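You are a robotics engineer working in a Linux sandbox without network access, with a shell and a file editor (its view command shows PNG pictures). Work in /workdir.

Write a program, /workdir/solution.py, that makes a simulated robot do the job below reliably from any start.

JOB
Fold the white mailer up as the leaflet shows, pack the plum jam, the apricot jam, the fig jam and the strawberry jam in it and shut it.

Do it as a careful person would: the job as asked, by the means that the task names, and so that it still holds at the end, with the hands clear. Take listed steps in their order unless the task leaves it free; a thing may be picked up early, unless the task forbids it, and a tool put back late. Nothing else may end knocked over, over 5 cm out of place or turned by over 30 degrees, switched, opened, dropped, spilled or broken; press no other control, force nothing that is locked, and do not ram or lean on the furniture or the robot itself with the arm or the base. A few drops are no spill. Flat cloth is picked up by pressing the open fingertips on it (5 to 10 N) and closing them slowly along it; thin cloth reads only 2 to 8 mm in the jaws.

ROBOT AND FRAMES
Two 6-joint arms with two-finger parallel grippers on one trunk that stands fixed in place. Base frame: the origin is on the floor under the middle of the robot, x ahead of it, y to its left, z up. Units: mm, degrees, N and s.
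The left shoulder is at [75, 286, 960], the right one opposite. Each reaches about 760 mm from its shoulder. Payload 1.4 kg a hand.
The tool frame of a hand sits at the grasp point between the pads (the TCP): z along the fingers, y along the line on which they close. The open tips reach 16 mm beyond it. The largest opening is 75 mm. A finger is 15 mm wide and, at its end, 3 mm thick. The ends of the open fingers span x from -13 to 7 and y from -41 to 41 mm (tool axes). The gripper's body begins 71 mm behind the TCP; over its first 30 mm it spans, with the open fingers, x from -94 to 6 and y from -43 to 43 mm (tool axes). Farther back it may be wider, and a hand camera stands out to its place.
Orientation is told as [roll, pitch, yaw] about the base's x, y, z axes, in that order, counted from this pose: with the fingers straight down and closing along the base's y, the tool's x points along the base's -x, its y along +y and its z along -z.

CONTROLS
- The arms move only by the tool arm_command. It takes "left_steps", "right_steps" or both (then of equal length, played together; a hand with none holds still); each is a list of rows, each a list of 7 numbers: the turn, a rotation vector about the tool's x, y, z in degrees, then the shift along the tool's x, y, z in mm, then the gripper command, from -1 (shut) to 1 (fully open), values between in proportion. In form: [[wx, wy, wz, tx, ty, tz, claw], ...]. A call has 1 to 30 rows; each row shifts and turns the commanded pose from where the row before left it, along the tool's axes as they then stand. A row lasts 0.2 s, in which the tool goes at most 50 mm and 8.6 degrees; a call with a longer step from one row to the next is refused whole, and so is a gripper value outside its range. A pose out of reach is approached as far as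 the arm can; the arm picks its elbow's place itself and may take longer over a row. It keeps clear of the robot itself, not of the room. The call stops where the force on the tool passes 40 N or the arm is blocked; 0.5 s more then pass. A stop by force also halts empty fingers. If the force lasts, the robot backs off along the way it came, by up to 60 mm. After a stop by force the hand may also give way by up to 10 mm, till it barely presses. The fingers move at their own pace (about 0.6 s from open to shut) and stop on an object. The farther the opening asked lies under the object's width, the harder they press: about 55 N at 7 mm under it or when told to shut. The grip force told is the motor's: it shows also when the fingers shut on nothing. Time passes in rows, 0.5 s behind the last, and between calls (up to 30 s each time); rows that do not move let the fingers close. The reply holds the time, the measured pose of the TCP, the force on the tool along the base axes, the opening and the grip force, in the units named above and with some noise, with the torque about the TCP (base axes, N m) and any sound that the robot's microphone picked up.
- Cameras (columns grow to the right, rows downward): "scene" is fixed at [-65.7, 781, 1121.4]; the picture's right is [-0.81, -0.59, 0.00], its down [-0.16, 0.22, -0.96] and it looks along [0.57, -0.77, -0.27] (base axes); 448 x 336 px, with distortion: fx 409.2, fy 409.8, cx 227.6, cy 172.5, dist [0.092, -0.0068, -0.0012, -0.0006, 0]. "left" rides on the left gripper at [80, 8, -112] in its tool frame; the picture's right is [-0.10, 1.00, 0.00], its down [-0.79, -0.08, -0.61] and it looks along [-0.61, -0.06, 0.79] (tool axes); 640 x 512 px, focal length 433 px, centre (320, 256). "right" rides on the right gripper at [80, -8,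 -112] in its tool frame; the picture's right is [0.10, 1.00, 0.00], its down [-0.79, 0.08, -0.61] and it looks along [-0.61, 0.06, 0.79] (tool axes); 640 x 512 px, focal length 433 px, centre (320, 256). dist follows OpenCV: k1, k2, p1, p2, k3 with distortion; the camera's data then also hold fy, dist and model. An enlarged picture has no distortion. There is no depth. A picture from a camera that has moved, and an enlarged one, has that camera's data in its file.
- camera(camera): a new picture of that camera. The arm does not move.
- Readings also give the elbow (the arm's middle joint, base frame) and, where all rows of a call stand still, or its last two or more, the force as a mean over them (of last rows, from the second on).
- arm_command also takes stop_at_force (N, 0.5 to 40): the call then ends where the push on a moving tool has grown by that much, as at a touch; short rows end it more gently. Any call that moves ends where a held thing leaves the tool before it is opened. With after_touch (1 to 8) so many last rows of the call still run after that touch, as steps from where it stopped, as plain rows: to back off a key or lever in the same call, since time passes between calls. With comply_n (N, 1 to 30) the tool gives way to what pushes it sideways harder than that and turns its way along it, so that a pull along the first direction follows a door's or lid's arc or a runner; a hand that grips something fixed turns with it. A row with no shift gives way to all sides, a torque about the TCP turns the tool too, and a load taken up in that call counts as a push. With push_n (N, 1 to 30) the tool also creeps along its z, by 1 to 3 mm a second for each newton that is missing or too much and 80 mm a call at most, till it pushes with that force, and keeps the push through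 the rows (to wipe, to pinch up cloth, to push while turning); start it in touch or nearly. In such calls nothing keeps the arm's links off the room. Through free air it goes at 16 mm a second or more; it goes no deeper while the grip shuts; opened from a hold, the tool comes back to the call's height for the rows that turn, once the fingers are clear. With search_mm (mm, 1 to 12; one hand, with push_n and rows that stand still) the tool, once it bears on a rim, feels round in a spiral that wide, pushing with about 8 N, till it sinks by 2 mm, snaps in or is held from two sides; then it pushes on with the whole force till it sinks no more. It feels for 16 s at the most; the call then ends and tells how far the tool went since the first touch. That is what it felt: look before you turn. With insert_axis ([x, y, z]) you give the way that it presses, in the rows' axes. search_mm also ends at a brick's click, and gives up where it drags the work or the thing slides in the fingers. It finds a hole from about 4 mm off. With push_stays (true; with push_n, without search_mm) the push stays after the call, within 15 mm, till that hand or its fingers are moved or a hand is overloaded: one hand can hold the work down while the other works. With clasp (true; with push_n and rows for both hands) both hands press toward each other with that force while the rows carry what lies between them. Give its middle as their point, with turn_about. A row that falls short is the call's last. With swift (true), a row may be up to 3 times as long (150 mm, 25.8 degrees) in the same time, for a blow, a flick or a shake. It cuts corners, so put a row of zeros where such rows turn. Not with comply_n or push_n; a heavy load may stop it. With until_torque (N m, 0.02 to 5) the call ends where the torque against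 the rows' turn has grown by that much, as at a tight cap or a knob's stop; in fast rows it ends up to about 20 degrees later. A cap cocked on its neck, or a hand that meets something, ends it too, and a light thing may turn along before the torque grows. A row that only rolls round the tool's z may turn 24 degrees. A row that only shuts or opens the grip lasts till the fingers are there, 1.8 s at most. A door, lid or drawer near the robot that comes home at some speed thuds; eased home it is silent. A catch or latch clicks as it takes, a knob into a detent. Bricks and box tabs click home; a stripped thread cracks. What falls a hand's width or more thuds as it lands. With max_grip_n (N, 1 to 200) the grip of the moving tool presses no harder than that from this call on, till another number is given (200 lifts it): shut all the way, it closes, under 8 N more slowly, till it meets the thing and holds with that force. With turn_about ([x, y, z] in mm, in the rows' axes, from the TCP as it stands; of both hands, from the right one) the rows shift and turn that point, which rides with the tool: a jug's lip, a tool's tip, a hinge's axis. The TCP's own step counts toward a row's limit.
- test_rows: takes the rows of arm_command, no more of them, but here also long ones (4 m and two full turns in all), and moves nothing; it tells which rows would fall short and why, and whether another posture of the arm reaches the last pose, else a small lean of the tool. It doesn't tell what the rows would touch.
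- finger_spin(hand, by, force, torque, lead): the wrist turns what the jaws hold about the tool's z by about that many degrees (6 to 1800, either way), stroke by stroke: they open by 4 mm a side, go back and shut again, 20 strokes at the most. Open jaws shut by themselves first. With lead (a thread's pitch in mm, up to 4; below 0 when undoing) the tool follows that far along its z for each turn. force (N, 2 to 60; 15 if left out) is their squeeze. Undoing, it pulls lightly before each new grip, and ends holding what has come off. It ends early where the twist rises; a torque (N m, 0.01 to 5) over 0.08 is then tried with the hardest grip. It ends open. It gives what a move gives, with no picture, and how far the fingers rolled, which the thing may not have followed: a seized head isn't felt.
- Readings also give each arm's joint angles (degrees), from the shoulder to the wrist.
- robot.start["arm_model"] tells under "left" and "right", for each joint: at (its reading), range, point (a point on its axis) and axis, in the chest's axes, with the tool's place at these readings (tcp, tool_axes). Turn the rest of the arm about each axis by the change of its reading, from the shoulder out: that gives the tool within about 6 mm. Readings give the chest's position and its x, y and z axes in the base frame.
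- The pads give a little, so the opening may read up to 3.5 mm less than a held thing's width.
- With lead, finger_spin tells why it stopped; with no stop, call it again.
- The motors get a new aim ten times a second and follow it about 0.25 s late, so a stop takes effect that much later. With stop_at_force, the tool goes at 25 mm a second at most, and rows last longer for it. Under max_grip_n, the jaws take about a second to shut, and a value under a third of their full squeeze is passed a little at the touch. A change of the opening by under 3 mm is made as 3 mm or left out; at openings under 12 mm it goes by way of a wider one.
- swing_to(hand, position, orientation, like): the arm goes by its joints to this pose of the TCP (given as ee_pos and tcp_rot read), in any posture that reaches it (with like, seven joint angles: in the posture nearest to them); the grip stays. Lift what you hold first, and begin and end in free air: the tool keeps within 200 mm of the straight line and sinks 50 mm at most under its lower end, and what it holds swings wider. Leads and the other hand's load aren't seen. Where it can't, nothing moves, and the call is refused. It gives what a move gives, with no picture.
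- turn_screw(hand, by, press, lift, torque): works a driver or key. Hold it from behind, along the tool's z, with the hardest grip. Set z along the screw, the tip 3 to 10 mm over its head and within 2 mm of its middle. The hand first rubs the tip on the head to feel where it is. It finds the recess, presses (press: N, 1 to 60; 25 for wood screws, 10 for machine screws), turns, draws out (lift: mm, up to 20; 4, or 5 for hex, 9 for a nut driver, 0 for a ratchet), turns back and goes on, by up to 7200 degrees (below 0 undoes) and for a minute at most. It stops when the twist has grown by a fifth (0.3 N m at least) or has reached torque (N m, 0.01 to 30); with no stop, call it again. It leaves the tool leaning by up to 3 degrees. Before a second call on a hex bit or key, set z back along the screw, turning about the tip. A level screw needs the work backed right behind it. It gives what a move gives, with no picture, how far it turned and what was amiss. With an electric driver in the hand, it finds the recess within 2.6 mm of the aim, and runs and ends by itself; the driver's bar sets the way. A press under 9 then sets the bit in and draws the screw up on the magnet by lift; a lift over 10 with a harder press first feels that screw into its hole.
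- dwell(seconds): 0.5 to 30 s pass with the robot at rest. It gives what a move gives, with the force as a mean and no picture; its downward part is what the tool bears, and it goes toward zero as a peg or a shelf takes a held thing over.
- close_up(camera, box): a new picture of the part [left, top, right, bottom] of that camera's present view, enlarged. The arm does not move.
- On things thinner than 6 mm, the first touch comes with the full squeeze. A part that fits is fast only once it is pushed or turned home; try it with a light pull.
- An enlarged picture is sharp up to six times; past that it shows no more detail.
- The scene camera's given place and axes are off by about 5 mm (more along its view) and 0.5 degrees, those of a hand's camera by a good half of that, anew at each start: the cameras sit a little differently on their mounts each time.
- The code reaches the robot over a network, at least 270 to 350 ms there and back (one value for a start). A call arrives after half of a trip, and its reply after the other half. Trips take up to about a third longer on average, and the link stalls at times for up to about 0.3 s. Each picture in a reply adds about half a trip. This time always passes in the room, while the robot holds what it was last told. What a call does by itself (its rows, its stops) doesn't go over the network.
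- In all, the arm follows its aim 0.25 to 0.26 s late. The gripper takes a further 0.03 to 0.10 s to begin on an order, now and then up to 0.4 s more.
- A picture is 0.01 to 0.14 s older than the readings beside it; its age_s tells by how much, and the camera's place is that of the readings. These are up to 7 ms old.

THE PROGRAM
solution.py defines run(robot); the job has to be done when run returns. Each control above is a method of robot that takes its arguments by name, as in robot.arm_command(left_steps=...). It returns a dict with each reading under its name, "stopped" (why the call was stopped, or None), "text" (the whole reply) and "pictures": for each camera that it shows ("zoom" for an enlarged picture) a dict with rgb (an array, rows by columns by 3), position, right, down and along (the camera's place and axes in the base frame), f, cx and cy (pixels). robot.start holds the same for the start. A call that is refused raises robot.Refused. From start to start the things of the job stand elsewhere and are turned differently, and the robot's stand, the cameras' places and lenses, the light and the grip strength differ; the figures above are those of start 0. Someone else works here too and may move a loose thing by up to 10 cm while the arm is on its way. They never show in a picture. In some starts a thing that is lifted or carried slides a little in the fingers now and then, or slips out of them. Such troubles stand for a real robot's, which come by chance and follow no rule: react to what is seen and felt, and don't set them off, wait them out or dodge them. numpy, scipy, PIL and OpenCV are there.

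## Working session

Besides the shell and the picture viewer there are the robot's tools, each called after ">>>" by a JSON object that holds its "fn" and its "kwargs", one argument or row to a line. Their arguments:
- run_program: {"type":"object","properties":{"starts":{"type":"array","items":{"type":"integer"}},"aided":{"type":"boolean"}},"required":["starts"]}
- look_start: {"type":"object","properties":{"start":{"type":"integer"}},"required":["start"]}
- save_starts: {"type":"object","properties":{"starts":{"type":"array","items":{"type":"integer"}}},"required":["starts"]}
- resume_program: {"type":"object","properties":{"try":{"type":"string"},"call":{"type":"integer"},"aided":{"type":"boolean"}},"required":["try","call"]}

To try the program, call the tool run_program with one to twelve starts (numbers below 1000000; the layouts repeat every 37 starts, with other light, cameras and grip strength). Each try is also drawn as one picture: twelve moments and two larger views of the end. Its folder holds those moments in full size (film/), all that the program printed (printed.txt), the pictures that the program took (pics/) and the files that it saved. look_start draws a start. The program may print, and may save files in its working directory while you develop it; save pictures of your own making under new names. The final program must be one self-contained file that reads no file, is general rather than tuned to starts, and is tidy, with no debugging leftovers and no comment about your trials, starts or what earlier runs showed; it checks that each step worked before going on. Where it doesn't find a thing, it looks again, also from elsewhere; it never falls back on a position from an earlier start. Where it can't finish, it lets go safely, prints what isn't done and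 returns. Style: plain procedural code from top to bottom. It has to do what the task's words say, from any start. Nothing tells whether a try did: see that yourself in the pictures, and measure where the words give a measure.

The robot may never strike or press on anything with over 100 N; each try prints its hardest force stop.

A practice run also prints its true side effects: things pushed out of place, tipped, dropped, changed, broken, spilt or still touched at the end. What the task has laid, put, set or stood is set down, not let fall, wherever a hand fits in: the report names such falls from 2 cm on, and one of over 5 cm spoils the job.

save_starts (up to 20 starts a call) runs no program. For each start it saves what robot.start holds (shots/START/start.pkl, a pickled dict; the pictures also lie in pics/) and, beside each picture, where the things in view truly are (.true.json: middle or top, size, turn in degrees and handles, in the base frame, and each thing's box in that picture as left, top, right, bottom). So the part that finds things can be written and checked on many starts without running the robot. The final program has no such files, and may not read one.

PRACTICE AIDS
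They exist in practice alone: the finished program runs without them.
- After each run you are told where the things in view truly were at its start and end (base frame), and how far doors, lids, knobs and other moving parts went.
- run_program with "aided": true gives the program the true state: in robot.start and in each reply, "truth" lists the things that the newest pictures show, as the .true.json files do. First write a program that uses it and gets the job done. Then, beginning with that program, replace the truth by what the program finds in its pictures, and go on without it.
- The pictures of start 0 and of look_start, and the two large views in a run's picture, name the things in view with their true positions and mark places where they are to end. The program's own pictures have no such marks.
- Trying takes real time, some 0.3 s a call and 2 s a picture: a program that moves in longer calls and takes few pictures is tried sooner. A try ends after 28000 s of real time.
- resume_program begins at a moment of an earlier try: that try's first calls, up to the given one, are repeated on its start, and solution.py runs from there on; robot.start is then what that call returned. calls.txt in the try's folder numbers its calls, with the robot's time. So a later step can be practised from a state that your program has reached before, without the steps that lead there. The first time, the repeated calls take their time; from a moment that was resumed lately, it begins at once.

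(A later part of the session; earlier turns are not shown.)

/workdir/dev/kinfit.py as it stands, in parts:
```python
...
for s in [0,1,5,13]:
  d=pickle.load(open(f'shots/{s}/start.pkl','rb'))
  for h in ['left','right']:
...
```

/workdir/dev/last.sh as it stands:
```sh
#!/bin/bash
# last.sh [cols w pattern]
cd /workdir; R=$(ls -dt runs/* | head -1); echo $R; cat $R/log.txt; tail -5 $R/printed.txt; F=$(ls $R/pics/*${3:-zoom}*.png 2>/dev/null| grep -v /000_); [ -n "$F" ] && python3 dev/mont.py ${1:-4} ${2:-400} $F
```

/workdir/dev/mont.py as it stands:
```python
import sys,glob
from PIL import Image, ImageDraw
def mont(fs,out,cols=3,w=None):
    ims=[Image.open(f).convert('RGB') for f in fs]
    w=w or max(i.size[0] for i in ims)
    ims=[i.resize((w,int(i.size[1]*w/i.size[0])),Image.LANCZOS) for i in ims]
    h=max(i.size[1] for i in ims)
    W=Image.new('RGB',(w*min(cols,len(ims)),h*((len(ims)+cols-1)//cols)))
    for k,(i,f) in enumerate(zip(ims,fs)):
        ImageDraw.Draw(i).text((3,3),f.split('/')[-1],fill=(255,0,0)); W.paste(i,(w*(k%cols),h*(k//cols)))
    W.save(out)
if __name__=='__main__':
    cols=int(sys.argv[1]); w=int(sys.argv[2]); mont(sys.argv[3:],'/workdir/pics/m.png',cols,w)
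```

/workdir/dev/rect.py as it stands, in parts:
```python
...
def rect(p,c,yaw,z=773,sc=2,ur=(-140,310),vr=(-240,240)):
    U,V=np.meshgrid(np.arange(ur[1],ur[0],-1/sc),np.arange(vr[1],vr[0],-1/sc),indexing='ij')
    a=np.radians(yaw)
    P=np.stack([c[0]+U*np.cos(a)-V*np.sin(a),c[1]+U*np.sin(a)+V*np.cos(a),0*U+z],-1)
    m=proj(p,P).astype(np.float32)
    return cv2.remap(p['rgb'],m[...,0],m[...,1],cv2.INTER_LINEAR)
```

```bash
cd /workdir; cat src/a_geo.py src/b_card.py
```

```text
"""Folds a roll-end mailer from its flat blank, packs four jars of jam in it and shuts it.

Units are mm, degrees and N. A pose is a pair (TCP position, tool axes).
"""
from types import SimpleNamespace

import cv2
import numpy as np

TABLE = 770.0
SIDE = {'left': 1.0, 'right': -1.0}
UP = np.array([0.0, 0.0, 1.0])
S = SimpleNamespace()


class Unfinished(Exception):
    """A step of the job could not be done."""


# ---------------------------------------------------------------- geometry

def rot(vector):
    return cv2.Rodrigues(np.radians(np.asarray(vector, float)))[0]


def rot_vector(R):
    return np.degrees(cv2.Rodrigues(R)[0][:, 0])


def heading(azimuth):
    return np.array([np.cos(np.radians(azimuth)), np.sin(np.radians(azimuth)), 0.0])


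def wrapped(angle):
    return (angle + 180.0) % 360.0 - 180.0


def tool_axes(yaw, toward=0.0, lean=0.0):
    """The tool points down, is turned by yaw, then leans till its fingers point toward an azimuth."""
    return rot(lean * heading(toward - 90)) @ rot(yaw * UP) @ np.diag([-1.0, 1.0, -1.0])


# ---------------------------------------------------------------- the arms

JOINT_LOW = np.array([-148.0, -88, 2, -88, 2, -118])
JOINT_HIGH = np.array([173.0, 118, 175, 88, 178, 118])
JOINT_STIFFNESS = np.array([250.0, 280, 180, 17, 17, 8])    # N m / rad
TIP = 16.0


def joints_for(hand, p, R):
    """The joint angles of a pose, and the reach that is to spare there."""
    s = SIDE[hand]
    z = R[:, 2]
    wrist = p - 166.3 * z - 44.0 * R[:, 0] - [60, 300 * s, 960]
    azimuth = np.arctan2(wrist[1], wrist[0])
    out = heading(np.degrees(azimuth))
    pitch = np.arctan2(-z[2], z @ out)
    swing = np.arcsin(np.clip(z @ np.cross(UP, out), -1, 1))
    back = -(out * np.sin(pitch) + UP * np.cos(pitch))
    roll = np.arctan2(np.cross(back, R[:, 0]) @ z, back @ R[:, 0])
    r, h = wrist @ out - 20 - 74 * np.cos(pitch), wrist[2] + 74 * np.sin(pitch)
    upper, fore = 264.0, 252.24
    d = np.clip(np.hypot(r, h), 30, upper + fore - 1e-6)
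    shoulder = np.arctan2(r, h) - np.arccos((upper ** 2 + d ** 2 - fore ** 2) / (2 * upper * d))
    elbow = np.pi - np.arccos((upper ** 2 + fore ** 2 - d ** 2) / (2 * upper * fore)) + np.arctan2(60, 245)
    q = [-s * azimuth, shoulder, elbow, pitch - shoulder - elbow + np.pi / 2, np.pi / 2 + s * swing, -s * roll]
    return np.degrees(q), upper + fore - np.hypot(r, h)


def margin(hand, p, R):
    q, spare = joints_for(hand, p, R)
    return min(np.min(q - JOINT_LOW), np.min(JOINT_HIGH - q), spare)


def chain(hand, q):
    """The pose at these joint angles, with each joint's axis and a point on it."""
    s = SIDE[hand]
    offsets = ([60, 300 * s, 960], [20, 0, 0], [0, 0, 264], [245, 0, 60], [74, 0, 0], [0, 0, 0])
    own_axes = ([0, 0, -s], [0, 1, 0], [0, 1, 0], [0, 1, 0], [0, 0, s], [-s, 0, 0])
    p, A, points, axes = np.zeros(3), np.eye(3), [], []
    for offset, axis, angle in zip(offsets, np.array(own_axes, float), q - [0, 0, 90, 0, 90, 0]):
        p = p + A @ offset
        points.append(p)
        axes.append(A @ axis)
        A = A @ rot(axis * angle)
    R = A @ [[0, 0, 1], [0, 1, 0], [-1, 0, 0]]
    return p + R @ [44, 0, 166.3], R, np.array(points), np.array(axes)


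def torques(points, axes, at, force):
    """The joint torques in N m that a force at a point gives."""
    return np.sum(axes * np.cross(at - points, force), axis=1) / 1000


def gravity(hand, q):
    p, R, points, axes = chain(hand, q)
    masses = ((1.0, points[2], 1), (0.8, points[3], 2), (0.4, points[4], 3), (0.7, p + R @ [-44, 0, -100], 5))
    return sum(torques(points, axes, at, -9.81 * m * UP) * (np.arange(6) <= last) for m, at, last in masses)


# ---------------------------------------------------------------- the mailer
# Its own frame: u runs from the front wall to the lid, v to the left, z up, from the middle of the floor.

CARD = 2.8


def mirrored(points, su=1, sv=1):
    return [(su * u, sv * v) for u, v in points]


def symmetric(half):
    return half + mirrored(half[::-1], sv=-1)


def die_line():
    """For each panel its parent, a point on its crease, the way it lies from there, and its outline."""
    notch = [(-120 + 10.5 * np.cos(a), 10.5 * np.sin(a)) for a in np.radians([15, 45, 70, 90])]
    corner = [(265 + 22 * np.sin(a), 49.5 + 22 * np.cos(a)) for a in np.radians([0, 22, 45, 68, 90])]
    ear = [(59, 84.8), (59, 132), (63, 136.3), (100, 136.3), (114.3, 113), (117, 84.8)]
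    wing = [(122, 76.7), (123.5, 89), (131, 102), (145, 115), (169, 128.5), (203, 128.5), (222, 76.7)]
    panels = {
        'floor': (None, (0, 0), (0, 0), symmetric([(-57.5, 88.2), (57.5, 88.2)])),
        'front': ('floor', (-57.5, 0), (-1, 0), symmetric(notch + [(-120, 84.8), (-57.5, 84.8)])),
        'back': ('floor', (57.5, 0), (1, 0), symmetric([(57.5, 84.5), (120.5, 84.5)])),
        'lid': ('back', (120.5, 0), (1, 0), symmetric([(120.5, 76.7), (231, 76.7)])),
        'tuck': ('lid', (231, 0), (1, 0), symmetric([(231, 71.5)] + corner))}
    for s in (1, -1):
        strips = (('outer', 'floor', 88.2, 57.5, 151.3, 57.5), ('top', ('outer', s), 151.3, 53.8, 158, 53.5),
                  ('inner', ('top', s), 158, 53.5, 216, 50.5))
        for name, parent, v0, u0, v1, u1 in strips:
            panels[name, s] = (parent, (0, v0 * s), (0, s), mirrored([(-u0, v0), (-u1, v1), (u1, v1), (u0, v0)], sv=s))
        panels['front ear', s] = ('front', (0, 84.8 * s), (0, s), mirrored(ear, -1, s))
        panels['back ear', s] = ('back', (0, 84.8 * s), (0, s), mirrored(ear, 1, s))
        panels['wing', s] = ('lid', (0, 76.7 * s), (0, s), mirrored(wing, 1, s))
    return panels


PANELS = die_line()
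CREASES = list(PANELS)[1:]
SLOTS = [mirrored([(18, 79.5), (18, 83.5), (41, 83.5), (41, 79.5)], su, sv) for su in (1, -1) for sv in (1, -1)]


def panel_frames(folds):
    """For each panel (R, t), which take (u, v, height over the card's mid-plane) into the mailer's frame."""
    frames = {'floor': (np.eye(3), CARD / 2 * UP)}
    for name in CREASES:
        parent, at, way, _ = PANELS[name]
        R, t = frames[parent]
        Q, at = rot(np.array([way[1], -way[0], 0.0]) * folds.get(name, 0.0)), np.array([*at, 0.0])
        frames[name] = (R @ Q, t + R @ (at - Q @ at))
    return frames


def within(outline, point):
    return cv2.pointPolygonTest(np.float32(outline), (float(point[0]), float(point[1])), False) >= 0


def edge_samples(step=5.0):
    """Rows of (panel number, u, v, outward normal, whether it is a cut edge) along every panel's outline."""
    rows = []
    for k, (name, (_, _, _, outline)) in enumerate(PANELS.items()):
        for ring in [outline] + (SLOTS if name == 'floor' else []):
            corners = np.array(ring, float)
            for a, b in zip(corners, np.roll(corners, -1, axis=0)):
                length = np.linalg.norm(b - a)
                if length < step:
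                    continue
                normal = np.array([b[1] - a[1], a[0] - b[0]]) / length
                if within(ring, (a + b) / 2 + 0.3 * normal) == (ring is outline):
                    normal = -normal
                for share in (np.arange(length // step) + 0.5) / (length // step):
                    point = a + (b - a) * share
                    joined = ring is outline and any(within(p[3], point + 0.4 * normal) for p in PANELS.values())
                    rows.append([k, *point, *normal, not joined])
    return np.array(rows)


def panel_raster():
    """The panel number at each half millimetre of the blank, from u = -130 and v = -230; 255 is air."""
    raster = np.full((920, 860), 255, np.uint8)
    for k, outline in [*enumerate(p[3] for p in PANELS.values()), *((255, slot) for slot in SLOTS)]:
        cv2.fillPoly(raster, [np.int32(np.round((np.array(outline) + [130, 230]) * 2))], k)
    return raster


EDGES = edge_samples()
RASTER = panel_raster()
```

```bash
cd /workdir; cat src/c_est.py
```

```text
# ---------------------------------------------------------------- what is known, and how well
# One vector S.x with its covariance S.P holds, for each arm, how the true joints differ from their readings and
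# how the camera sits; then the mailer's place on the table and the angle of each crease.

OFFSET, FLEX, SLACK, LAG, PLAY, MOUNT = (np.arange(a, b) for a, b in ((0, 6), (6, 10), (10, 12), (12, 18), (18, 24), (24, 30)))
ARM = {'left': np.arange(30), 'right': 30 + np.arange(30)}
BOX = 60 + np.arange(3)
FOLD = {name: 63 + k for k, name in enumerate(CREASES)}
PLAY_SPREAD = 0.22
ARM_SPREAD = np.r_[[1.5, 2, 2, 2, 2, 2], [0.15, 0.3, 0.6, 0.6], [0.4, 0.4], [0.25] + [0.1] * 5, [PLAY_SPREAD] * 6,
                   [2.5, 2, 3, 0.3, 0.3, 0.3]]


def begin_estimate():
    S.x = np.zeros(63 + len(CREASES))
    S.x[BOX] = 420, 200, 0
    S.P = np.diag(np.r_[ARM_SPREAD, ARM_SPREAD, [200, 200, 90], np.zeros(len(CREASES))] ** 2)


def expect(index, value, spread):
    """Replaces what was known about these numbers."""
    S.x[index] = value
    S.P[index, :] = 0
    S.P[:, index] = 0
    S.P[index, index] = np.square(spread)


def doubt(index, spread):
    S.P[index, index] += np.square(spread)


def folds(x):
    return {name: x[k] for name, k in FOLD.items()}


def fold(name):
    return S.x[FOLD[name]]


def box_frame(x):
    return np.array([*x[BOX[:2]], TABLE]), rot(x[BOX[2]] * UP)


def world(point):
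    origin, A = box_frame(S.x)
    return origin + np.asarray(point, float) @ A.T


def joint_error(x, hand, load, way):
    """True minus read joint angles, under these gravity torques and after moving this way."""
    a = x[ARM[hand]]
    return (a[OFFSET] + a[PLAY] + a[LAG] * way + np.r_[0, a[FLEX], 0] * load
            + np.r_[0, 0, 0, a[SLACK], 0] * np.tanh(load / 0.1))


def read_joints(hand):
    roll, pitch, yaw = S.reading[hand + '_tcp_rot']
    R = rot([0, 0, yaw]) @ rot([0, pitch, 0]) @ rot([roll, 0, 0]) @ tool_axes(0)
    return joints_for(hand, np.array(S.reading[hand + '_ee_pos'], float), R)[0]


def true_pose(hand):
    q = read_joints(hand)
    return chain(hand, q + joint_error(S.x, hand, gravity(hand, q), S.way[hand]))[:2]


def gap(hand):
    return S.reading[hand + '_finger_gap']


def update(residuals, prior, free, scale, noise):
    """Moves S.x to where it best explains residuals(x), outliers aside; returns the covariance there."""
    mean, P = prior
    free = free[np.diag(P)[free] > 1e-8]
    for _ in range(2):
        r = residuals(S.x)
        J = np.zeros((len(r), len(mean)))
        for k in free:
            x = S.x.copy()
            x[k] += 0.01
            J[:, k] = (residuals(x) - r) / 0.01
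        weighted = J.T / (noise ** 2 * (1 + (r / scale) ** 2))
        posterior = np.linalg.solve(np.eye(len(mean)) + P @ weighted @ J, P)
        S.x = mean + posterior @ weighted @ (J @ (S.x - mean) - r)
    return (posterior + posterior.T) / 2


# ---------------------------------------------------------------- pictures

FINGER = np.array([(x, y, z) for z, back, thick in ((16, -4, 3), (-11, -23, 7), (-37, -42, 18), (-51, -58, 25), (-62, -75, 25))
                   for x in (back, 6) for y in (0, thick)], float)


def camera_mount(x, hand):
    """The camera's place and its right, down and along axes in the tool's frame."""
    s = SIDE[hand]
    along = np.array([-0.6095, -0.0597 * s, 0.7906])
    right = np.array([-0.0975 * s, 0.9952, 0.0])
    a = x[ARM[hand]][MOUNT]
    return a[:3] + [80, 7.85 * s, -111.45], rot(a[3:]) @ np.column_stack([right, np.cross(along, right), along])


def camera_pose(x, view):
    p, R = chain(view.hand, view.q + joint_error(x, view.hand, view.load, view.way))[:2]
    place, axes = camera_mount(x, view.hand)
    return p + R @ place, R @ axes


def project(view, camera, points):
    local = (points - camera[0]) @ camera[1]
    return view.centre + view.f * local[..., :2] / np.maximum(local[..., 2:], 1.0)


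def rays(view, camera, pixels):
    flat = (pixels - view.centre) / view.f
    return np.concatenate([flat, np.ones_like(flat[..., :1])], axis=-1) @ camera[1].T


def sample(image, pixels):
    """The image's values at these pixels, zero beyond its border."""
    pixels = np.float32(pixels)
    values = cv2.remap(image, pixels.reshape(len(pixels), -1, 2), None, cv2.INTER_LINEAR)
    return values.reshape(pixels.shape[:-1] + image.shape[2:])


def make_view(hand, picture):
    """A hand camera's picture with the arm's state, its log brightness and warmth, and where the gripper is not."""
    q = read_joints(hand)
    logs = np.log(cv2.GaussianBlur(picture['rgb'].astype(np.float32), (0, 0), 0.7) + 12)
    view = SimpleNamespace(hand=hand, q=q, load=gravity(hand, q), way=S.way[hand].copy(), gap=gap(hand), rgb=picture['rgb'],
                           f=picture['f'], centre=np.array([picture['cx'], picture['cy']]) - 0.5,
                           bright=logs.mean(axis=2), warm=logs[..., 0] - logs[..., 2])
    view.clear = np.ones(view.bright.shape, np.float32)
    view.clear[385:] = 0
    for s in (1, -1):
        finger = project(view, camera_mount(S.x, hand), (FINGER + [0, view.gap / 2, 0]) * [1, s, 1])
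        for k in range(0, len(FINGER) - 4, 4):
            cv2.fillConvexPoly(view.clear, cv2.convexHull(np.int32(finger[k:k + 8])), 0)
    view.clear = cv2.erode(view.clear, np.ones((15, 15)), borderValue=0)
    return view


def look(hand):
    return make_view(hand, S.robot.camera(camera=hand)['pictures'][hand])


def fit_fingertips(views):
    """Finds how the camera sits on its gripper from where the open fingertips show in these views."""
    view = views[0]
    grey = np.percentile([v.rgb.mean(axis=2) for v in views], 70, axis=0).astype(np.float32)
    tips = np.array([[5.7, s * (view.gap / 2 + 2), 15.6] for s in (1, -1)])
    seen = []
    for u, v in np.int32(project(view, camera_mount(S.x, view.hand), tips)) - 25:
        patch = cv2.resize(grey[v:v + 60, u:u + 50], None, fx=4, fy=4)
        dark = patch < (np.percentile(patch[-30:], 10) + np.median(patch[:40])) / 2
        labels = cv2.connectedComponents(np.uint8(dark))[1]
        rows, columns = np.nonzero(labels == np.bincount(labels[-8:][dark[-8:]], minlength=1).argmax())
        seen.append([u + columns[rows < rows.min() + 10].mean() / 4 - 0.4, v + rows.min() / 4 - 0.5])
    S.P = update(lambda x: (project(view, camera_mount(x, view.hand), tips) - seen).ravel(),
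                 (S.x, S.P), ARM[view.hand][MOUNT], 25, 1.0)


def panel_poses(x):
    origin, A = box_frame(x)
    frames = panel_frames(folds(x))
    return np.array([A @ frames[name][0] for name in PANELS]), np.array([origin + A @ frames[name][1] for name in PANELS])


def on_panels(poses, panel, points):
    return np.einsum('nij,nj->ni', poses[0][panel], points) + poses[1][panel]


def first_panel(poses, eye, directions):
    """The number of the panel that each ray meets first, or -1."""
    first, nearest = np.full(directions.shape[:-1], -1), np.full(directions.shape[:-1], np.inf)
    for k, (R, t) in enumerate(zip(*poses)):
        start, along = (eye - t) @ R, directions @ R
        depth = -start[2] / np.where(np.abs(along[..., 2]) < 1e-9, 1e-9, along[..., 2])
        cell = np.int32(np.clip((start[:2] + depth[..., None] * along[..., :2] + [130.25, 230.25]) * 2, 0, [859, 919]))
        hit = (RASTER[cell[..., 1], cell[..., 0]] == k) & (depth > 0) & (depth < nearest)
        first[hit], nearest[hit] = k, depth[hit]
    return first


def cardness(view):
    """For each pixel 1 where it looks like white card, -1 where it is coloured, 0 where it is dark or hidden."""
    top = np.percentile(view.bright[view.clear > 0], 90)
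    return np.clip((0.27 - view.warm) / 0.1, -1, 1) * np.clip((view.bright - top + 1.0) / 0.3, 0, 1) * view.clear


def table_grid(middle, half, cell):
    steps = np.arange(-half, half + 1e-6, cell)
    x, y = np.meshgrid(middle[0] + steps, middle[1] + steps)
    return np.dstack([x, y, np.full_like(x, TABLE)])


def search_mailer(views, span, turn):
    """Slides and turns the mailer's shape over the table as the views show it; returns the best pose and its score."""
    cell, half = 4.0, 320.0
    cameras = [camera_pose(S.x, view) for view in views]
    origin = box_frame(S.x)[0]
    grid = table_grid(origin, half + span, cell)
    seen = sum(sample(cardness(view), project(view, camera, grid)) for view, camera in zip(views, cameras))
    shape = np.float32(first_panel(panel_poses(S.x), cameras[0][0], table_grid(origin, half, cell) - cameras[0][0]) >= 0)
    rim = cv2.dilate(shape, np.ones((11, 11))) - shape
    core = cv2.erode(shape, np.ones((11, 11)))
    template = shape - 0.7 * core - rim
    best = (-np.inf,)
    for angle in np.arange(-turn, turn + 1e-6, 3.0):
        M = cv2.getRotationMatrix2D((half / cell, half / cell), -angle, 1)
        scores = cv2.matchTemplate(np.float32(np.clip(seen, -1, 1)), cv2.warpAffine(template, M, template.shape), cv2.TM_CCORR)
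        _, score, _, (column, row) = cv2.minMaxLoc(scores)
        best = max(best, (score / np.abs(template).sum(), column * cell - span, row * cell - span, angle))
    return S.x[BOX] + best[1:], best[0]


def match_edges(view, reach):
    """Finds the mailer's outline against the table within reach pixels of where it should be."""
    camera, poses = camera_pose(S.x, view), panel_poses(S.x)
    panel = EDGES[:, 0].astype(int)
    facing = np.sign(np.sum((camera[0] - poses[1]) * poses[0][:, :, 2], axis=1))
    points = np.c_[EDGES[:, 1:3], facing[panel] * CARD / 2]
    outward = np.c_[EDGES[:, 3:5], np.zeros(len(EDGES))]

    def pixels(local):
        return project(view, camera, on_panels(poses, panel, local))

    at = pixels(points)
    normal = (pixels(points + np.cross(outward, UP)) - at)[:, ::-1] * [1, -1]
    normal /= np.linalg.norm(normal, axis=1, keepdims=True) + 1e-9
    normal *= np.sign(np.sum(normal * (pixels(points + outward) - at), axis=1, keepdims=True))
    middle = pixels(points * [1, 1, 0])
    inside, outside = (first_panel(poses, camera[0], rays(view, camera, middle + d * normal)) for d in (-4, 4))
    use = (inside == panel) & (outside < 0) & (sample(view.clear, at) > 0.99)
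    if use.sum() < 10:
        return None
    panel, points, at, normal = panel[use], points[use], at[use], normal[use]
    steps = np.arange(-reach - 3, reach + 6.01, 0.5)
    line = at[:, None] + steps[:, None] * normal[:, None]
    bright, warm = sample(view.bright, line), sample(view.warm, line)
    white = np.percentile(warm[:, :4], 35)
    card = np.clip(1 - (warm - white - 0.08) / 0.3, 0, 1)
    drop = (card[:, :-4] - card[:, 4:])[:, :-6] * (bright[:, :-10] > np.median(bright[:, :4]) - 0.7)
    k, rows = np.clip(drop.argmax(axis=1), 1, drop.shape[1] - 2), np.arange(len(drop))
    before, peak, after = drop[rows, k - 1], drop[rows, k], drop[rows, k + 1]
    offset = steps[k + 2] + 0.25 * np.clip((before - after) / np.minimum(before - 2 * peak + after, -1e-6), -2, 2)
    found = (peak > 0.2) & (warm[rows, k + 10] > white + 0.2) & (bright[rows, k + 10] > bright[rows, k] - 1.6)
    return SimpleNamespace(panel=panel[found], points=points[found], normal=normal[found], tried=panel,
                           target=(at + offset[:, None] * normal)[found])


def edge_residuals(x, view, edges):
    at = project(view, camera_pose(x, view), on_panels(panel_poses(x), edges.panel, edges.points))
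    return np.sum((at - edges.target) * edges.normal, axis=1)


def fit_view(view, reaches=(14, 7, 4), guess=None):
    """Refines the estimate by one view, starting from a guess at the mailer's pose if one is given.

    Returns the share of the outline in view that fits; a view that fits badly changes nothing.
    """
    prior = (S.x, S.P)
    free = np.r_[ARM[view.hand], BOX, list(FOLD.values())]
    if guess is not None:
        corners = np.array([[u, v, 0.0] for u in (-80, 120) for v in (-120, 120)])

        def corner_pixels(x):
            origin, A = box_frame(x)
            return project(view, camera_pose(x, view), origin + corners @ A.T).ravel()

        S.x = S.x.copy()
        S.x[BOX] = guess
        target = corner_pixels(S.x)
        update(lambda x: corner_pixels(x) - target, prior, free, 1e3, 2.0)
    for reach in reaches:
        edges = match_edges(view, reach)
        if edges is None or len(edges.panel) < 15:
            S.x = prior[0]
            return 0.0
        P = update(lambda x: edge_residuals(x, view, edges), prior, free, max(reach / 3, 1.2), max(reach / 2, 2.5))
    share = np.sum(np.abs(edge_residuals(S.x, view, edges)) < 2) / len(edges.tried)
    S.x, S.P = (S.x, P) if share > 0.25 else prior
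    return share
```

```bash
cd /workdir; cat src/d_move.py src/e_find.py dev/h.py
```

```text
# ---------------------------------------------------------------- moving

def aim(pose, grip=None, force=(0, 0, 0)):
    """A way point: the true pose, the opening in mm and the force that the tool is to give there."""
    return SimpleNamespace(p=np.asarray(pose[0], float), R=pose[1], grip=grip, force=np.asarray(force, float))


def take_reading(reply):
    S.reading = reply
    for hand in SIDE:
        q = read_joints(hand)
        kept = np.ones(len(S.x))
        kept[ARM[hand][PLAY]] = np.exp(-np.abs(q - S.joints[hand]) / 30)
        S.x = S.x * kept
        S.P = S.P * np.outer(kept, kept) + np.diag((1 - kept ** 2) * PLAY_SPREAD ** 2)
        S.way[hand] = np.clip(S.way[hand] + (q - S.joints[hand]) / 0.4, -1, 1)
        S.joints[hand] = q


def forget_aim(hand):
    S.command[hand] = chain(hand, read_joints(hand))[:2]
    S.aim[hand] = aim(true_pose(hand), S.aim[hand].grip if hand in S.aim else gap(hand))


def rows_through(hand, points):
    """Rows for arm_command, with the arm's errors and its give under each point's force allowed for."""
    rows, way, last = [], S.way[hand], joints_for(hand, S.aim[hand].p, S.aim[hand].R)[0]
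    for point in points:
        q = joints_for(hand, point.p, point.R)[0]
        way, last = np.clip(way + (q - last) / 0.4, -1, 1), q
        give = np.degrees(torques(*chain(hand, q)[2:], point.p + TIP * point.R[:, 2], point.force) / JOINT_STIFFNESS)
        p, R = chain(hand, q - joint_error(S.x, hand, gravity(hand, q), way) + give)[:2]
        p0, R0 = S.command[hand]
        turn, shift = rot_vector(R0.T @ R), p - p0
        count = int(max(np.linalg.norm(turn) / 8.5, np.linalg.norm(shift) / 49)) + 1
        for k in range(count):
            step = (R0 @ rot(turn * k / count)).T @ shift / count
            rows.append([*map(float, turn / count), *map(float, step), float(min(point.grip / 37.5 - 1, 1))])
        S.command[hand], S.aim[hand] = (p, R), point
    return rows


def between(hand, points, step):
    """The way points with straight steps of at most this length filled in."""
    last, out = S.aim[hand], []
    for point in points:
        grip = last.grip if point.grip is None else point.grip
        turn = rot_vector(last.R.T @ point.R)
        count = int(max(np.linalg.norm(point.p - last.p) / step, np.linalg.norm(turn) / min(7, step / 2),
                        np.linalg.norm(point.force - last.force) / 3)) + 1
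        for share in np.arange(1, count + 1) / count:
            out.append(aim((last.p + (point.p - last.p) * share, last.R @ rot(turn * share)), grip,
                           last.force + (point.force - last.force) * share))
        last = out[-1]
    return out


def move(step=30.0, rest=1, **ways):
    """Takes one hand or both through their way points; tells whether the move ran to its end."""
    filled = {hand: between(hand, points, step) for hand, points in ways.items()}
    for hand, points in filled.items():
        if min(margin(hand, point.p, point.R) for point in points) < -1:
            raise Unfinished(f'the {hand} arm cannot reach where it has to go')
    rows = {hand: rows_through(hand, points) for hand, points in filled.items()}
    count = max(map(len, rows.values())) + rest
    for own in rows.values():
        own += [[0.0] * 6 + own[-1][6:]] * (count - len(own))
    for first in range(0, count, 30):
        reply = S.robot.arm_command(**{hand + '_steps': own[first:first + 30] for hand, own in rows.items()})
        take_reading(reply)
        if reply['stopped'] or 'out of reach' in reply['text']:
            for hand in ways:
                forget_aim(hand)
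            return False
    return True


def swing(hand, pose, grip=None, floor=TABLE + 150):
    """Way points that turn the joints evenly to a pose, with the TCP kept over a height between the ends."""
    start, end = joints_for(hand, S.aim[hand].p, S.aim[hand].R)[0], joints_for(hand, *pose)[0]
    count = int(np.abs(end - start).max() / 5) + 1
    points = [aim(chain(hand, start + (end - start) * k / count)[:2], grip) for k in range(1, count + 1)]
    return points


def view_pose(target, distance, R):
    """The pose with these axes from which the camera sees the target just beyond the fingertips."""
    return target - R @ (np.array([80, 0, -111]) + distance * np.array([-0.44, 0, 0.9])), R


def begin(robot):
    S.robot, S.reading = robot, robot.start
    begin_estimate()
    S.joints = {hand: read_joints(hand) for hand in SIDE}
    S.way = {hand: np.zeros(6) for hand in SIDE}
    S.command, S.aim = {}, {}
    for hand in SIDE:
        forget_aim(hand)


def at(point, axes, grip=0.0, finger=0, force=(0, 0, 0)):
    """A way point told in the mailer's frame: where the fingertips are, or the inner edge of one of them."""
    A = box_frame(S.x)[1]
    R = A @ axes
    return aim((world(point) - R @ [0, finger * (grip / 2 + 0.7), TIP], R), grip, A @ np.asarray(force, float))


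def shifted(point, shift, grip=None):
    return aim((point.p + shift, point.R), point.grip if grip is None else grip)


# ---------------------------------------------------------------- finding the blank, and the arms' errors with it

def park(hand):
    s = SIDE[hand]
    move(**{hand: swing(hand, (np.array([290, 480 * s, 970]), tool_axes(20 * s)), 75)})


def outward(hand, point):
    """The azimuth from the arm's foot to a point."""
    return np.degrees(np.arctan2(point[1] - 300 * SIDE[hand], point[0] - 60))


def calibrate(hand):
    """Looks at the flat blank in several postures."""
    middle = world([20, 0, 0])
    middle[0] = np.clip(middle[0], 380, 450)
    views = []
    if hand == 'left':
        plans = [(0, 0, 0, 300), (80, 0, 15, 240), (60, 90, 25, 240), (0, -90, 25, 240), (-80, 0, 10, 260),
                 (-70, -90, 20, 220), (0, 90, 25, 220), (0, 180, 10, 240), (0, 0, 25, 240)]
    else:
        middle[1] = min(middle[1] - 50, 200)
        plans = [(0, 0, 20, 300), (-90, 0, 30, 240), (-90, 0, 42, 220), (-50, 20, 35, 240), (50, -20, 35, 240), (90, 0, 38, 240)]
    azimuth = outward(hand, middle)
    for yaw, toward, lean, distance in plans:
        for nearer in range(0, 200, 20):
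            pose = view_pose(middle - nearer * heading(azimuth), distance, tool_axes(azimuth + yaw, azimuth + toward, lean))
            if margin(hand, *pose) > 4:
                move(rest=2, **{hand: swing(hand, pose, 75)})
                views.append(look(hand))
                if len(views) == 1:
                    fit_view(views[0], (20, 10, 6, 4), search_mailer(views, 60, 9)[0])
                else:
                    fit_view(views[-1], (24, 14, 7, 4))
                break
    fit_fingertips(views)


# ---- dev harness
import pickle, time
np.set_printoptions(precision=1,suppress=True,linewidth=220)
LOG=open('log.txt','w')
D=SimpleNamespace(n=0,T={},views=0,ref=None,verbose=True)
def say(*a): print(*a,file=LOG,flush=True)
SHORT={'front wall':'front','back wall':'back','lid':'lid','tuck flap':'tuck'}
for _n,_s in (('left',1),('right',-1)):
    for _a,_b in (('outer wall','outer'),('wall top','top'),('inner wall','inner'),('front ear','front ear'),('back ear','back ear'),('lid wing','wing')): SHORT[f'{_n} {_a}']=(_b,_s)
def nm(k): return k if isinstance(k,str) else ''.join(w[0] for w in k[0].split())+'.LR'[k[1]]
def tfolds(): return {SHORT[n[13:]]:t['now'] for n,t in D.T.items() if 'now' in t and n[13:] in SHORT}
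def tbox():
    m=D.T.get('white mailer')
    return None if m is None else np.array([*m['centre'][:2],m['yaw']+90])
def tstate():
    m=D.T.get('white mailer')
    if m is None: return ''
    return ' '.join(f'{nm(k)}={v:.0f}'+('' if 'white mailer '+[a for a,b in SHORT.items() if b==k][0] in D.fresh else '?') for k,v in tfolds().items() if abs(v)>1.5)+f" B{tbox()}"+(f" tilt{m['tilt']} z{m['centre'][2]}" if m['tilt'] else '')
def local(p):
    o,A=box_frame(S.x); return (p-o)@A
class Spy:
    def __init__(s,r): s.r=r; s.start=r.start; s.eat(r.start)
    def eat(s,r):
        if 'truth' in r: D.fresh={t['name'] for t in r['truth']}
        for t in r.get('truth',[]): D.T[t['name']]=t
    def __getattr__(s,k):
        def f(**a):
            r=getattr(s.r,k)(**a); D.n+=1; s.eat(r)
            for l in r['text'].split('\n'):
                if k=='arm_command' and l.strip() and not l.startswith(('left_','right_','chest','clock')) and 'joints allow' not in l: say('   !!',D.n,l[:200])
            return r
        return f
def st(tag='',*hands):
    o=[]
    for h in hands:
        p,R=true_pose(h); a=S.aim[h]; A=box_frame(S.x)[1]
        o+=[h[0],local(p+TIP*R[:,2]),'e',(p+TIP*R[:,2]-a.p-TIP*a.R[:,2])@A,'F',np.array(S.reading[h+'_contact_force'])@A,'g',gap(h)]
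    say(D.n,tag,*o,tstate())
def snap(size=110,at=(0,0,50)):
    p=S.robot.start['pictures']['scene'] if 'scene' in S.robot.start.get('pictures',{}) else D.scene
    D.scene={k:v for k,v in p.items() if k!='rgb'}
    d=world(at)-p['position']; u=p['cx']+p['f']*(d@p['right'])/(d@p['along']); v=p['cy']+p['f']*(d@p['down'])/(d@p['along'])
    h=size*p['f']/(d@p['along'])
    S.robot.close_up(camera='scene',box=[int(max(0,u-h*4/3)),int(max(0,v-h)),int(min(448,u+h*4/3)),int(min(336,v+h))])
def checkpoint(name):
    pickle.dump(({k:v for k,v in vars(S).items() if k!='robot'},vars(D)),open(f'cp_{name}.pkl','wb')); say('== checkpoint',name,'call',D.n)
def resume(robot,tr,name):
    a,b=pickle.load(open(f'/workdir/runs/{tr}/cp_{name}.pkl','rb'))
    vars(S).update(a); vars(D).update(b); S.robot=Spy(robot)
def sync():
    """box pose and folds from the truth, relative to the moment of the first call"""
    if D.ref is None: D.ref=S.x[BOX]-tbox()
    expect(BOX,tbox()+D.ref,[1,1,.5])
    for k,v in tfolds().items(): expect(FOLD[k],v,1)
_look=look
def look(hand):
    v=_look(hand); D.views+=1
    pickle.dump((dict(vars(v),bright=None,warm=None,clear=None),S.x,S.P,tbox(),tfolds(),D.T),open(f'v{D.n:03d}.pkl','wb'))
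    return v
_fit_view=fit_view
def fit_view(view,*a,**k):
    p0=true_pose(view.hand)[0]; b0=S.x[BOX].copy(); l0=local(p0)
    r=_fit_view(view,*a,**k)
    if D.verbose: say(D.n,'fit',view.hand[0],round(r,2),'hand in box moved',local(true_pose(view.hand)[0])-l0,'box',S.x[BOX],'true',tbox())
    return r
from scipy.spatial import cKDTree
def _boxpts(lo,hi,d=9):
    g=np.stack(np.meshgrid(*[np.linspace(a,b,int((b-a)/d)+2) for a,b in zip(lo,hi)],indexing='ij'),-1).reshape(-1,3)
    return g[np.any((g==lo)|(g==hi),1)]
def _tube(a,b,r,d=12):
    a,b=np.array(a,float),np.array(b,float); L=np.linalg.norm(b-a); e=(b-a)/L; n=np.cross(e,[.3,.5,.8]); n/=np.linalg.norm(n); m=np.cross(e,n)
    return np.array([a+e*t+r*(n*np.cos(f)+m*np.sin(f)) for t in np.linspace(0,L,int(L/d)+2) for f in np.arange(0,6.28,d/r)])
_zs=np.arange(16,-67,-4.)
_back=np.interp(_zs,[-66,-51,-37,-11,16],[-85,-58,-42,-23,-4]); _th=np.interp(_zs,[-66,-51,-37,-11,16],[24,23.5,17,6.3,2.5])
FPTS=np.array([(x,y,z) for z,b,t in zip(_zs,_back,_th) for x in np.linspace(b,6,int((6-b)/7)+2) for y in (0,t)])
BPTS=np.vstack([_boxpts([-94,-43,-95],[6,43,-66]),_boxpts([-70,-60,-92],[-15,60,-72]),_tube([-44,0,-95],[-44,0,-200],30)])
def hand_points(h,p,R,g):
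    s=SIDE[h]; q=joints_for(h,p,R)[0]; P=chain(h,q)[2]
    f=np.vstack([(FPTS+[0,g/2,0])*[1,k,1] for k in (1,-1)])
    cam=np.vstack([_boxpts([64,8*s-14,-128],[96,8*s+14,-96]),_tube([-15,0,-140],[70,8*s,-120],7)])
    return dict(finger=p+f@R.T,body=p+BPTS@R.T,cam=p+cam@R.T,arm=np.vstack([_tube(P[4],P[3],36,20),_tube(P[3],P[2],32,20)]))
def card_gap(pts,skip=()):
    best=(99,None); poses=panel_poses(S.x)
    for k,(name,R,t) in enumerate(zip(PANELS,*poses)):
        if name in skip: continue
        l=(pts-t)@R; c=np.int32(np.clip((l[:,:2]+[130.25,230.25])*2,0,[859,919]))
        m=RASTER[c[:,1],c[:,0]]==k
        if m.any(): best=min(best,(np.abs(l[m,2]).min()-1.4,nm(name)),key=lambda a:a[0])
    return best
def clearances(aims):
    H={h:hand_points(h,a.p,a.R,a.grip) for h,a in aims.items()}; out={}
    A={h:np.vstack(list(v.values())) for h,v in H.items()}
    out['hands']=cKDTree(A['left']).query(A['right'],distance_upper_bound=99)[0].min()
    for h,v in H.items():
        for part in ('body','cam','arm'):
            d,n=card_gap(v[part]); out[f'{h[0]} {part}-{n}']=d
            out[f'{h[0]} {part}-table']=v[part][:,2].min()-TABLE
        P=np.vstack([v['finger'],v['body'],v['cam']])
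        out[f'{h[0]} stand']=np.maximum(P[:,0]-130,P[:,2]-900).min()
    return out
_move=move
def move(step=30.0,rest=1,**ways):
    F={h:between(h,w,step) for h,w in ways.items()}; n=max(map(len,F.values())); worst={}
    for i in range(n):
        for k,v in clearances({h:F[h][min(i,len(F[h])-1)] if h in F else S.aim[h] for h in SIDE}).items(): worst[k]=min(worst.get(k,99),v)
    bad={k:round(float(v)) for k,v in worst.items() if v<(12 if k=='hands' else 5)}
    if bad: say('   near',D.n+1,bad)
    for h,w in F.items():
        a=min(w,key=lambda a:margin(h,a.p,a.R))
        if margin(h,a.p,a.R)<3: say('   margin',h,a.p,joints_for(h,a.p,a.R))
    if worst['hands']<4: raise RuntimeError('hands')
    return _move(step,rest,**ways)
def best_holder(h,spots,path,z=2,grip=0,n=5,cap=30):
    """holder postures (mailer frame) ranked by clearance from the worker's path"""
    o='left' if h=='right' else 'right'
    W=cKDTree(np.vstack([np.vstack(list(hand_points(o,a.p,a.R,a.grip).values())) for a in path]))
    out=[]
    for sp in spots:
      az=outward(h,world([*sp,0]))-S.x[BOX[2]]
      for dy in range(-120,121,15):
        for dt in range(-60,61,15):
          for lean in (0,10,20,30,40,50):
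            yaw,tw=round((az+dy)/5)*5,round((az+dt)/5)*5
            a=at([*sp[:2],sp[2] if len(sp)>2 else z],tool_axes(yaw,tw,lean),grip); m=margin(h,a.p,a.R)
            if m<12 or (lean==0 and dt): continue
            v=hand_points(h,a.p,a.R,grip); rest=np.vstack([v['body'],v['cam']])
            d=W.query(np.vstack(list(v.values()))[::2],distance_upper_bound=99)[0].min()
            c=min(rest[:,2].min()-TABLE-15,card_gap(rest)[0],np.maximum(rest[:,0]-130,rest[:,2]-900).min())
            out.append((min(d,c,cap)-lean/10-abs(dt)/30,sp,yaw,tw,lean,round(d),round(c),round(m)))
    for r in sorted(out,reverse=True)[:n]: say('holder',r[1:])
```

>>> {"fn": "resume_program", "kwargs": {
  "try": "023_start35",
  "call": 82,
  "aided": true
}}

```text
start 35: the program ran to its end; ended at 309 s after 15 calls; force stops 0; side effects: jam box is still touched; picture: runs/025_start35/film.png
truly, at the start (base frame, mm): white mailer middle [388.0, 149.0, 771.0], turned -86.0 degrees; plum jam middle [497.0, -108.0, 799.0], turned -120.0 degrees; white mailer inside top [392.0, 149.0, 773.0], turned -86.0 degrees; apricot jam middle [443.0, -167.0, 799.0], turned -144.0 degrees; fig jam middle [502.0, -221.0, 799.0], turned -120.0 degrees; strawberry jam middle [556.0, -162.0, 799.0], turned -144.0 degrees; white mailer front wall middle [300.0, 142.0, 771.0], turned to 0.0 degrees (shut 90.0, open 0.0); white mailer right front ear middle [309.0, 32.0, 771.0], turned to -0.0 degrees (shut 90.0, open 0.0); white mailer right inner wall middle [402.0, -40.0, 771.0], turned to 0.0 degrees (shut 90.0, open 0.0); white mailer right wall top middle [400.0, -6.0, 771.0], turned to 0.0 degrees (shut 90.0, open 0.0); white mailer right outer wall middle [397.0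, 29.0, 771.0], turned to -0.0 degrees (shut 90.0, open 0.0); jam tray middle [499.0, -164.0, 776.0], turned -132.0 degrees; white mailer left front ear middle [293.0, 252.0, 771.0], turned to -0.0 degrees (shut 90.0, open 0.0); white mailer left outer wall middle [379.0, 268.0, 771.0], turned to -0.0 degrees (shut 90.0, open 0.0); white mailer back wall middle [477.0, 155.0, 771.0], turned to -0.0 degrees (shut 90.0, open 0.0); white mailer right back ear middle [484.0, 45.0, 771.0], turned to 0.0 degrees (shut 90.0, open 0.0)
truly, at the end (base frame, mm): white mailer middle [397.0, 158.0, 771.0], turned -93.0 degrees; plum jam middle [497.0, -108.0, 799.0], turned -120.0 degrees; white mailer inside top [401.0, 158.0, 773.0], turned -93.0 degrees; fig jam middle [502.0, -221.0, 799.0], turned -120.0 degrees; strawberry jam middle [556.0, -162.0, 799.0], turned -144.0 degrees; white mailer front wall middle [337.0, 161.0, 803.0], turned to 85.6 degrees (shut 90.0, open 0.0); white mailer right back ear middle [478.0, 43.0, 772.0], turned to 0.1 degrees (shut 90.0, open 0.0); white mailer right outer wall middle [390.0, 38.0, 772.0], turned to 0.1 degrees (shut 90.0, open 0.0); white mailer right wall top middle [388.0, 3.0, 772.0], turned to -0.0 degrees (shut 90.0, open 0.0); white mailer left front ear middle [329.0, 268.0, 801.0], turned to -31.2 degrees (shut 90.0, open 0.0); white mailer back wall middle [486.0, 153.0, 772.0], turned to 0.1 degrees (shut 90.0, open 0.0); white mailer right inner wall middle [386.0, -31.0, 772.0], turned to -0.0 degrees (shut 90.0, open 0.0); white mailer right front ear middle [318.0, 55.0, 801.0], turned to -31.2 degrees (shut 90.0, open 0.0); white mailer right lid wing middle [568.0, 48.0, 772.0], turned to 0.0 degrees (shut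 90.0, open 0.0); white mailer left outer wall middle [403.0, 278.0, 772.0], turned to 0.0 degrees (shut 90.0, open 0.0); white mailer lid middle [573.0, 148.0, 772.0], turned to -0.0 degrees (shut 90.0, open 0.0)
truly, parts that move: white mailer front wall turns from 90 (shut) to 0 (open) degrees: 0 at the start, 0 to 155.9 on the way, 85.6 at the end; white mailer right front ear turns from 90 (shut) to 0 (open) degrees: -0 at the start, -58.3 to -0 on the way, -31.2 at the end; white mailer right inner wall turns from 90 (shut) to 0 (open) degrees: 0 at the start, 0 to 0 on the way, -0 at the end; white mailer right wall top turns from 90 (shut) to 0 (open) degrees: 0 at the start, 0 to 0 on the way, -0 at the end; white mailer right outer wall turns from 90 (shut) to 0 (open) degrees: -0 at the start, -0 to 0.1 on the way, 0.1 at the end; white mailer left front ear turns from 90 (shut) to 0 (open) degrees: -0 at the start, -58.3 to -0 on the way, -31.2 at the end; white mailer left outer wall turns from 90 (shut) to 0 (open) degrees: -0 at the start, -0 to 0.1 on the way, 0 at the end; white mailer back wall turns from 90 (shut) to 0 (open) degrees: -0 at the start, -0 to 0.1 on the way, 0.1 at the end
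```

```bash
cd /workdir; dev/last.sh 3 520
```

```text
runs/025_start35
84 hold r [ 30.7 -71.7 -11.3] e [-14.3 -11.7 -13.3] F [ 4.1 -6.2 24.8] g 0.0 front=63 B[397. 155.  -2.]
86 a90 l [-57.4  26.3  52.1] e [ 3.5 -3.7  0.7] F [ 0.  -0.7 -1.1] g 0.0 front=93 B[396. 155.  -2.]
87 back l [-95.6  31.5  34.3] e [-0.4  1.5 -0.1] F [ 1.4 -0.6 -0.5] g 0.0 front=65 B[396. 156.  -2.]
88 a120 l [-34.   31.1  45.9] e [ 1.4  1.1 -0.5] F [-3.4  2.   0.7] g 0.0 front=118 B[396. 156.  -3.]
89 back l [-95.4  31.7  34.1] e [-0.1  1.7 -0.2] F [ 1.4 -0.7  0.9] g 0.0 front=66 B[396. 156.  -3.]
90 a120 l [-35.6  29.5  47. ] e [-0.2 -0.5  0.6] F [-4.   0.8  1.2] g 0.0 front=116 B[396. 156.  -3.]
91 held l [-35.6  29.5  47. ] e [-0.2 -0.5  0.6] F [-4.   0.8  1.2] g 0.0 front=117 B[397. 157.  -3.]
92 back l [-81.9  30.1  43. ] e [3.6 0.1 0. ] F [ 1.  -0.8  0.4] g 0.0 front=69 B[397. 157.  -3.]
93 a150 l [-16.3  30.7  30.2] e [-0.4  0.7  0.8] F [-7.  -2.  10.3] g 0.0 front=144 feR=-17 feL=-17 B[397. 157.  -3.]
94 back l [-77.9  30.8  45.5] e [3.9 0.8 0.2] F [ 0.6  0.1 -0.5] g 0.0 front=77 feR=-6 feL=-6 B[397. 158.  -3.]
95 a165 l [-9.2 31.1 20.9] e [0.8 1.1 3.3] F [-5.9 -1.9 12.3] g 0.0 front=156 feR=-58 feL=-58 B[397. 158.  -3.]
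96 back l [-69.6  31.8  48.7] e [ 4.1  1.8 -0.1] F [-1.7  1.3  0.2] g 0.0 front=86 feR=-31 feL=-31 B[397. 158.  -3.]
== checkpoint b call 97
```

```bash
cd /workdir; cat dev/dry.py dev/mk.sh dev/last.sh dev/rect.py dev/e7.py; ls shots/0 shots/0/pics; python3 - <<'E'
import json,glob,numpy as np
for s in range(37):
    T={}
    for f in glob.glob(f'shots/{s}/pics/*.true.json'):
        d=json.load(open(f))
        for t in (d if isinstance(d,list) else d['things']): T[t['name']]=t
    m=T.get('white mailer'); t=T.get('jam tray')
    print(s, m and (m['centre'][:2],round((m['yaw']+90+180)%360-180)), t and (t['centre'][:2],round(t['yaw'])%90))
E
```

```text
"""dry run of a script against a fake robot that goes where it is told"""
import sys,os,numpy as np
src=open('/workdir/solution.py').read(); os.chdir('/tmp'); exec(src)
LOG=sys.stdout
class Fake:
    start={}
    def reply(s):
        r=dict(S.reading,stopped=None,text='')
        r.pop('truth',None)
        for h in SIDE:
            a=S.aim[h]; q=joints_for(h,a.p,a.R)[0]; p,R=chain(h,q-joint_error(S.x,h,gravity(h,q),S.way[h]))[:2]
            from scipy.spatial.transform import Rotation as Ro
            r[h+'_ee_pos']=p; r[h+'_tcp_rot']=Ro.from_matrix(R@tool_axes(0)).as_euler('xyz',degrees=True); r[h+'_finger_gap']=a.grip
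        return r
    def arm_command(s,**k): return s.reply()
    dwell=arm_command
def look(h): return None
def fit_view(*a,**k): return 1
def snap(*a,**k): pass
def st(*a): pass
def checkpoint(n): pass
run(Fake())
print('dry ok')
#!/bin/bash
cd /workdir; cat src/[a-y]_*.py dev/h.py "$@" > solution.py; python3 -m py_compile solution.py
#!/bin/bash
# last.sh [cols w pattern]
cd /workdir; R=$(ls -dt runs/* | head -1); echo $R; cat $R/log.txt; tail -5 $R/printed.txt; F=$(ls $R/pics/*${3:-zoom}*.png 2>/dev/null| grep -v /000_); [ -n "$F" ] && python3 dev/mont.py ${1:-4} ${2:-400} $F
exec(open('/workdir/dev/base.py').read())
def proj(p,P):
    d=np.asarray(P,float)-p['position']; z=d@p['along']
    x=d@p['right']/z; y=d@p['down']/z
    if 'dist' in p:
        k1,k2,p1,p2,k3=p['dist']; r2=x*x+y*y; k=1+r2*(k1+r2*(k2+r2*k3))
        x,y=x*k+2*p1*x*y+p2*(r2+2*x*x), y*k+p1*(r2+2*y*y)+2*p2*x*y
    return np.stack([p['cx']+p['f']*x,p['cy']+p.get('fy',p['f'])*y],-1)
def rect(p,c,yaw,z=773,sc=2,ur=(-140,310),vr=(-240,240)):
    U,V=np.meshgrid(np.arange(ur[1],ur[0],-1/sc),np.arange(vr[1],vr[0],-1/sc),indexing='ij')
    a=np.radians(yaw)
    P=np.stack([c[0]+U*np.cos(a)-V*np.sin(a),c[1]+U*np.sin(a)+V*np.cos(a),0*U+z],-1)
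    m=proj(p,P).astype(np.float32)
    return cv2.remap(p['rgb'],m[...,0],m[...,1],cv2.INTER_LINEAR)
def run(robot):
    begin(Spy(robot))
    v=make_view('left',robot.start['pictures']['left'])
    fit_view(v,(20,10,6,4),search_mailer([v],240,180)[0])
    park('right'); calibrate('left'); park('left'); calibrate('right')
    for h in SIDE: say(h,np.round(S.x[ARM[h]],2).tolist())
    snap(200); checkpoint('cal')
shots/0:
pics
start.pkl

shots/0/pics:
000_left.json
000_left.png
000_left.true.json
000_right.json
000_right.png
000_right.true.json
000_scene.json
000_scene.png
000_scene.true.json
0 ([382.0, 237.0], -41) None
1 ([315.0, 119.0], 0) ([421.0, -349.0], 84)
2 ([453.0, 226.0], -4) None
3 ([463.0, 234.0], -26) ([498.0, -185.0], 1)
4 ([437.0, 175.0], 8) None
5 ([453.0, 264.0], 2) None
6 ([449.0, 162.0], 23) None
7 ([376.0, 319.0], -21) None
8 ([478.0, 158.0], -1) None
9 ([473.0, 316.0], 16) None
10 ([404.0, 279.0], 8) None
11 ([433.0, 265.0], 22) None
12 ([330.0, 122.0], -12) None
13 ([476.0, 174.0], -28) ([542.0, -196.0], 48)
14 ([347.0, 128.0], -25) ([443.0, -281.0], 7)
15 ([438.0, 281.0], 3) None
16 ([446.0, 113.0], 12) None
17 ([425.0, 202.0], 8) None
18 ([278.0, 58.0], 7) ([451.0, -285.0], 57)
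19 ([395.0, 258.0], 71) None
20 ([441.0, 260.0], -4) None
21 ([525.0, 167.0], 141) None
22 ([437.0, 205.0], 7) None
23 ([383.0, 187.0], 14) None
24 ([333.0, 169.0], -3) None
25 ([380.0, 279.0], -13) None
26 ([390.0, 75.0], 76) ([469.0, -298.0], 64)
27 ([434.0, 295.0], -16) None
28 ([426.0, 229.0], 0) None
29 ([410.0, 224.0], -20) None
30 ([482.0, 270.0], 12) None
31 ([425.0, 185.0], -10) None
32 ([462.0, 110.0], 18) None
33 ([457.0, 271.0], 9) None
34 ([392.0, 271.0], 24) None
35 ([388.0, 149.0], 4) ([499.0, -164.0], 48)
36 ([433.0, 240.0], -15) None
```

```bash
cd /workdir; cat > dev/lay.py <<'E'
import json,glob,numpy as np,pickle,cv2
exec(open('/workdir/dev/rect.py').read())
out=[];ims=[]
for s in range(37):
    T={}
    for f in glob.glob(f'shots/{s}/pics/*.true.json'):
        d=json.load(open(f))
        for t in (d if isinstance(d,list) else d['things']): T[t['name']]=t
    m=T['white mailer']; J=[T[n+' jam']['centre'][:2] for n in ('plum','apricot','fig','strawberry') if n+' jam' in T]
    out.append((m['centre'][:2],m['yaw']+90,J))
    print(s,m['centre'][:2],round((m['yaw']+270)%360-180),len(J),np.mean(J,0).round() if J else None)
    p=pickle.load(open(f'shots/{s}/start.pkl','rb'))['pictures']['scene']
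    im=rect(p,(0,0),0,770,0.22,(50,950),(-550,650))
    cv2.putText(im,str(s),(2,12),0,.45,(255,0,0),1)
    for x in (200,400,600,800): cv2.line(im,(0,int((950-x)*.22)),(5,int((950-x)*.22)),(0,0,255))
    for y in (-200,0,200,400): cv2.line(im,(int((650-y)*.22),0),(int((650-y)*.22),5),(0,0,255))
    ims.append(im)
ims+=[ims[0]*0]*5
cv2.imwrite('pics/lay.png',np.vstack([np.hstack(ims[i:i+7]) for i in range(0,42,7)])[...,::-1])
E
python3 dev/lay.py | tr '\n' ';'
```

```text
0 [382.0, 237.0] -41 4 [ 479. -278.];1 [315.0, 119.0] 0 4 [ 421. -349.];2 [453.0, 226.0] -4 4 [ 567. -178.];3 [463.0, 234.0] -26 4 [ 498. -186.];4 [437.0, 175.0] 8 4 [ 587. -198.];5 [453.0, 264.0] 2 4 [ 418. -112.];6 [449.0, 162.0] 23 4 [ 466. -228.];7 [376.0, 319.0] -21 4 [470. -74.];8 [478.0, 158.0] -1 4 [ 487. -274.];9 [473.0, 316.0] 16 4 [554. -76.];10 [404.0, 279.0] 8 4 [ 471. -174.];11 [433.0, 265.0] 22 4 [522. -84.];12 [330.0, 122.0] -12 4 [ 447. -310.];13 [476.0, 174.0] -28 4 [ 542. -196.];14 [347.0, 128.0] -25 4 [ 443. -282.];15 [438.0, 281.0] 3 4 [ 435. -200.];16 [446.0, 113.0] 12 4 [ 531. -211.];17 [425.0, 202.0] 8 4 [ 469. -156.];18 [278.0, 58.0] 7 4 [ 451. -285.];19 [395.0, 258.0] 71 4 [ 461. -160.];20 [441.0, 260.0] -4 4 [ 619. -153.];21 [525.0, 167.0] 141 4 [ 455. -156.];22 [437.0, 205.0] 7 4 [ 517. -187.];23 [383.0, 187.0] 14 4 [ 507. -242.];24 [333.0, 169.0] -3 4 [ 430. -256.];25 [380.0, 279.0] -13 4 [ 412. -175.];26 [390.0, 75.0] 76 4 [ 470. -298.];27 [434.0, 295.0] -16 4 [458. -61.];28 [426.0, 229.0] 0 4 [ 507. -190.];29 [410.0, 224.0] -20 4 [ 531. -158.];30 [482.0, 270.0] 12 4 [ 534. -143.];31 [425.0, 185.0] -10 4 [ 556. -104.];32 [462.0, 110.0] 18 4 [ 597. -226.];33 [457.0, 271.0] 9 4 [ 478. -204.];34 [392.0, 271.0] 24 4 [544. -98.];35 [388.0, 149.0] 4 4 [ 500. -164.];36 [433.0, 240.0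] -15 4 [ 526. -234.];
```

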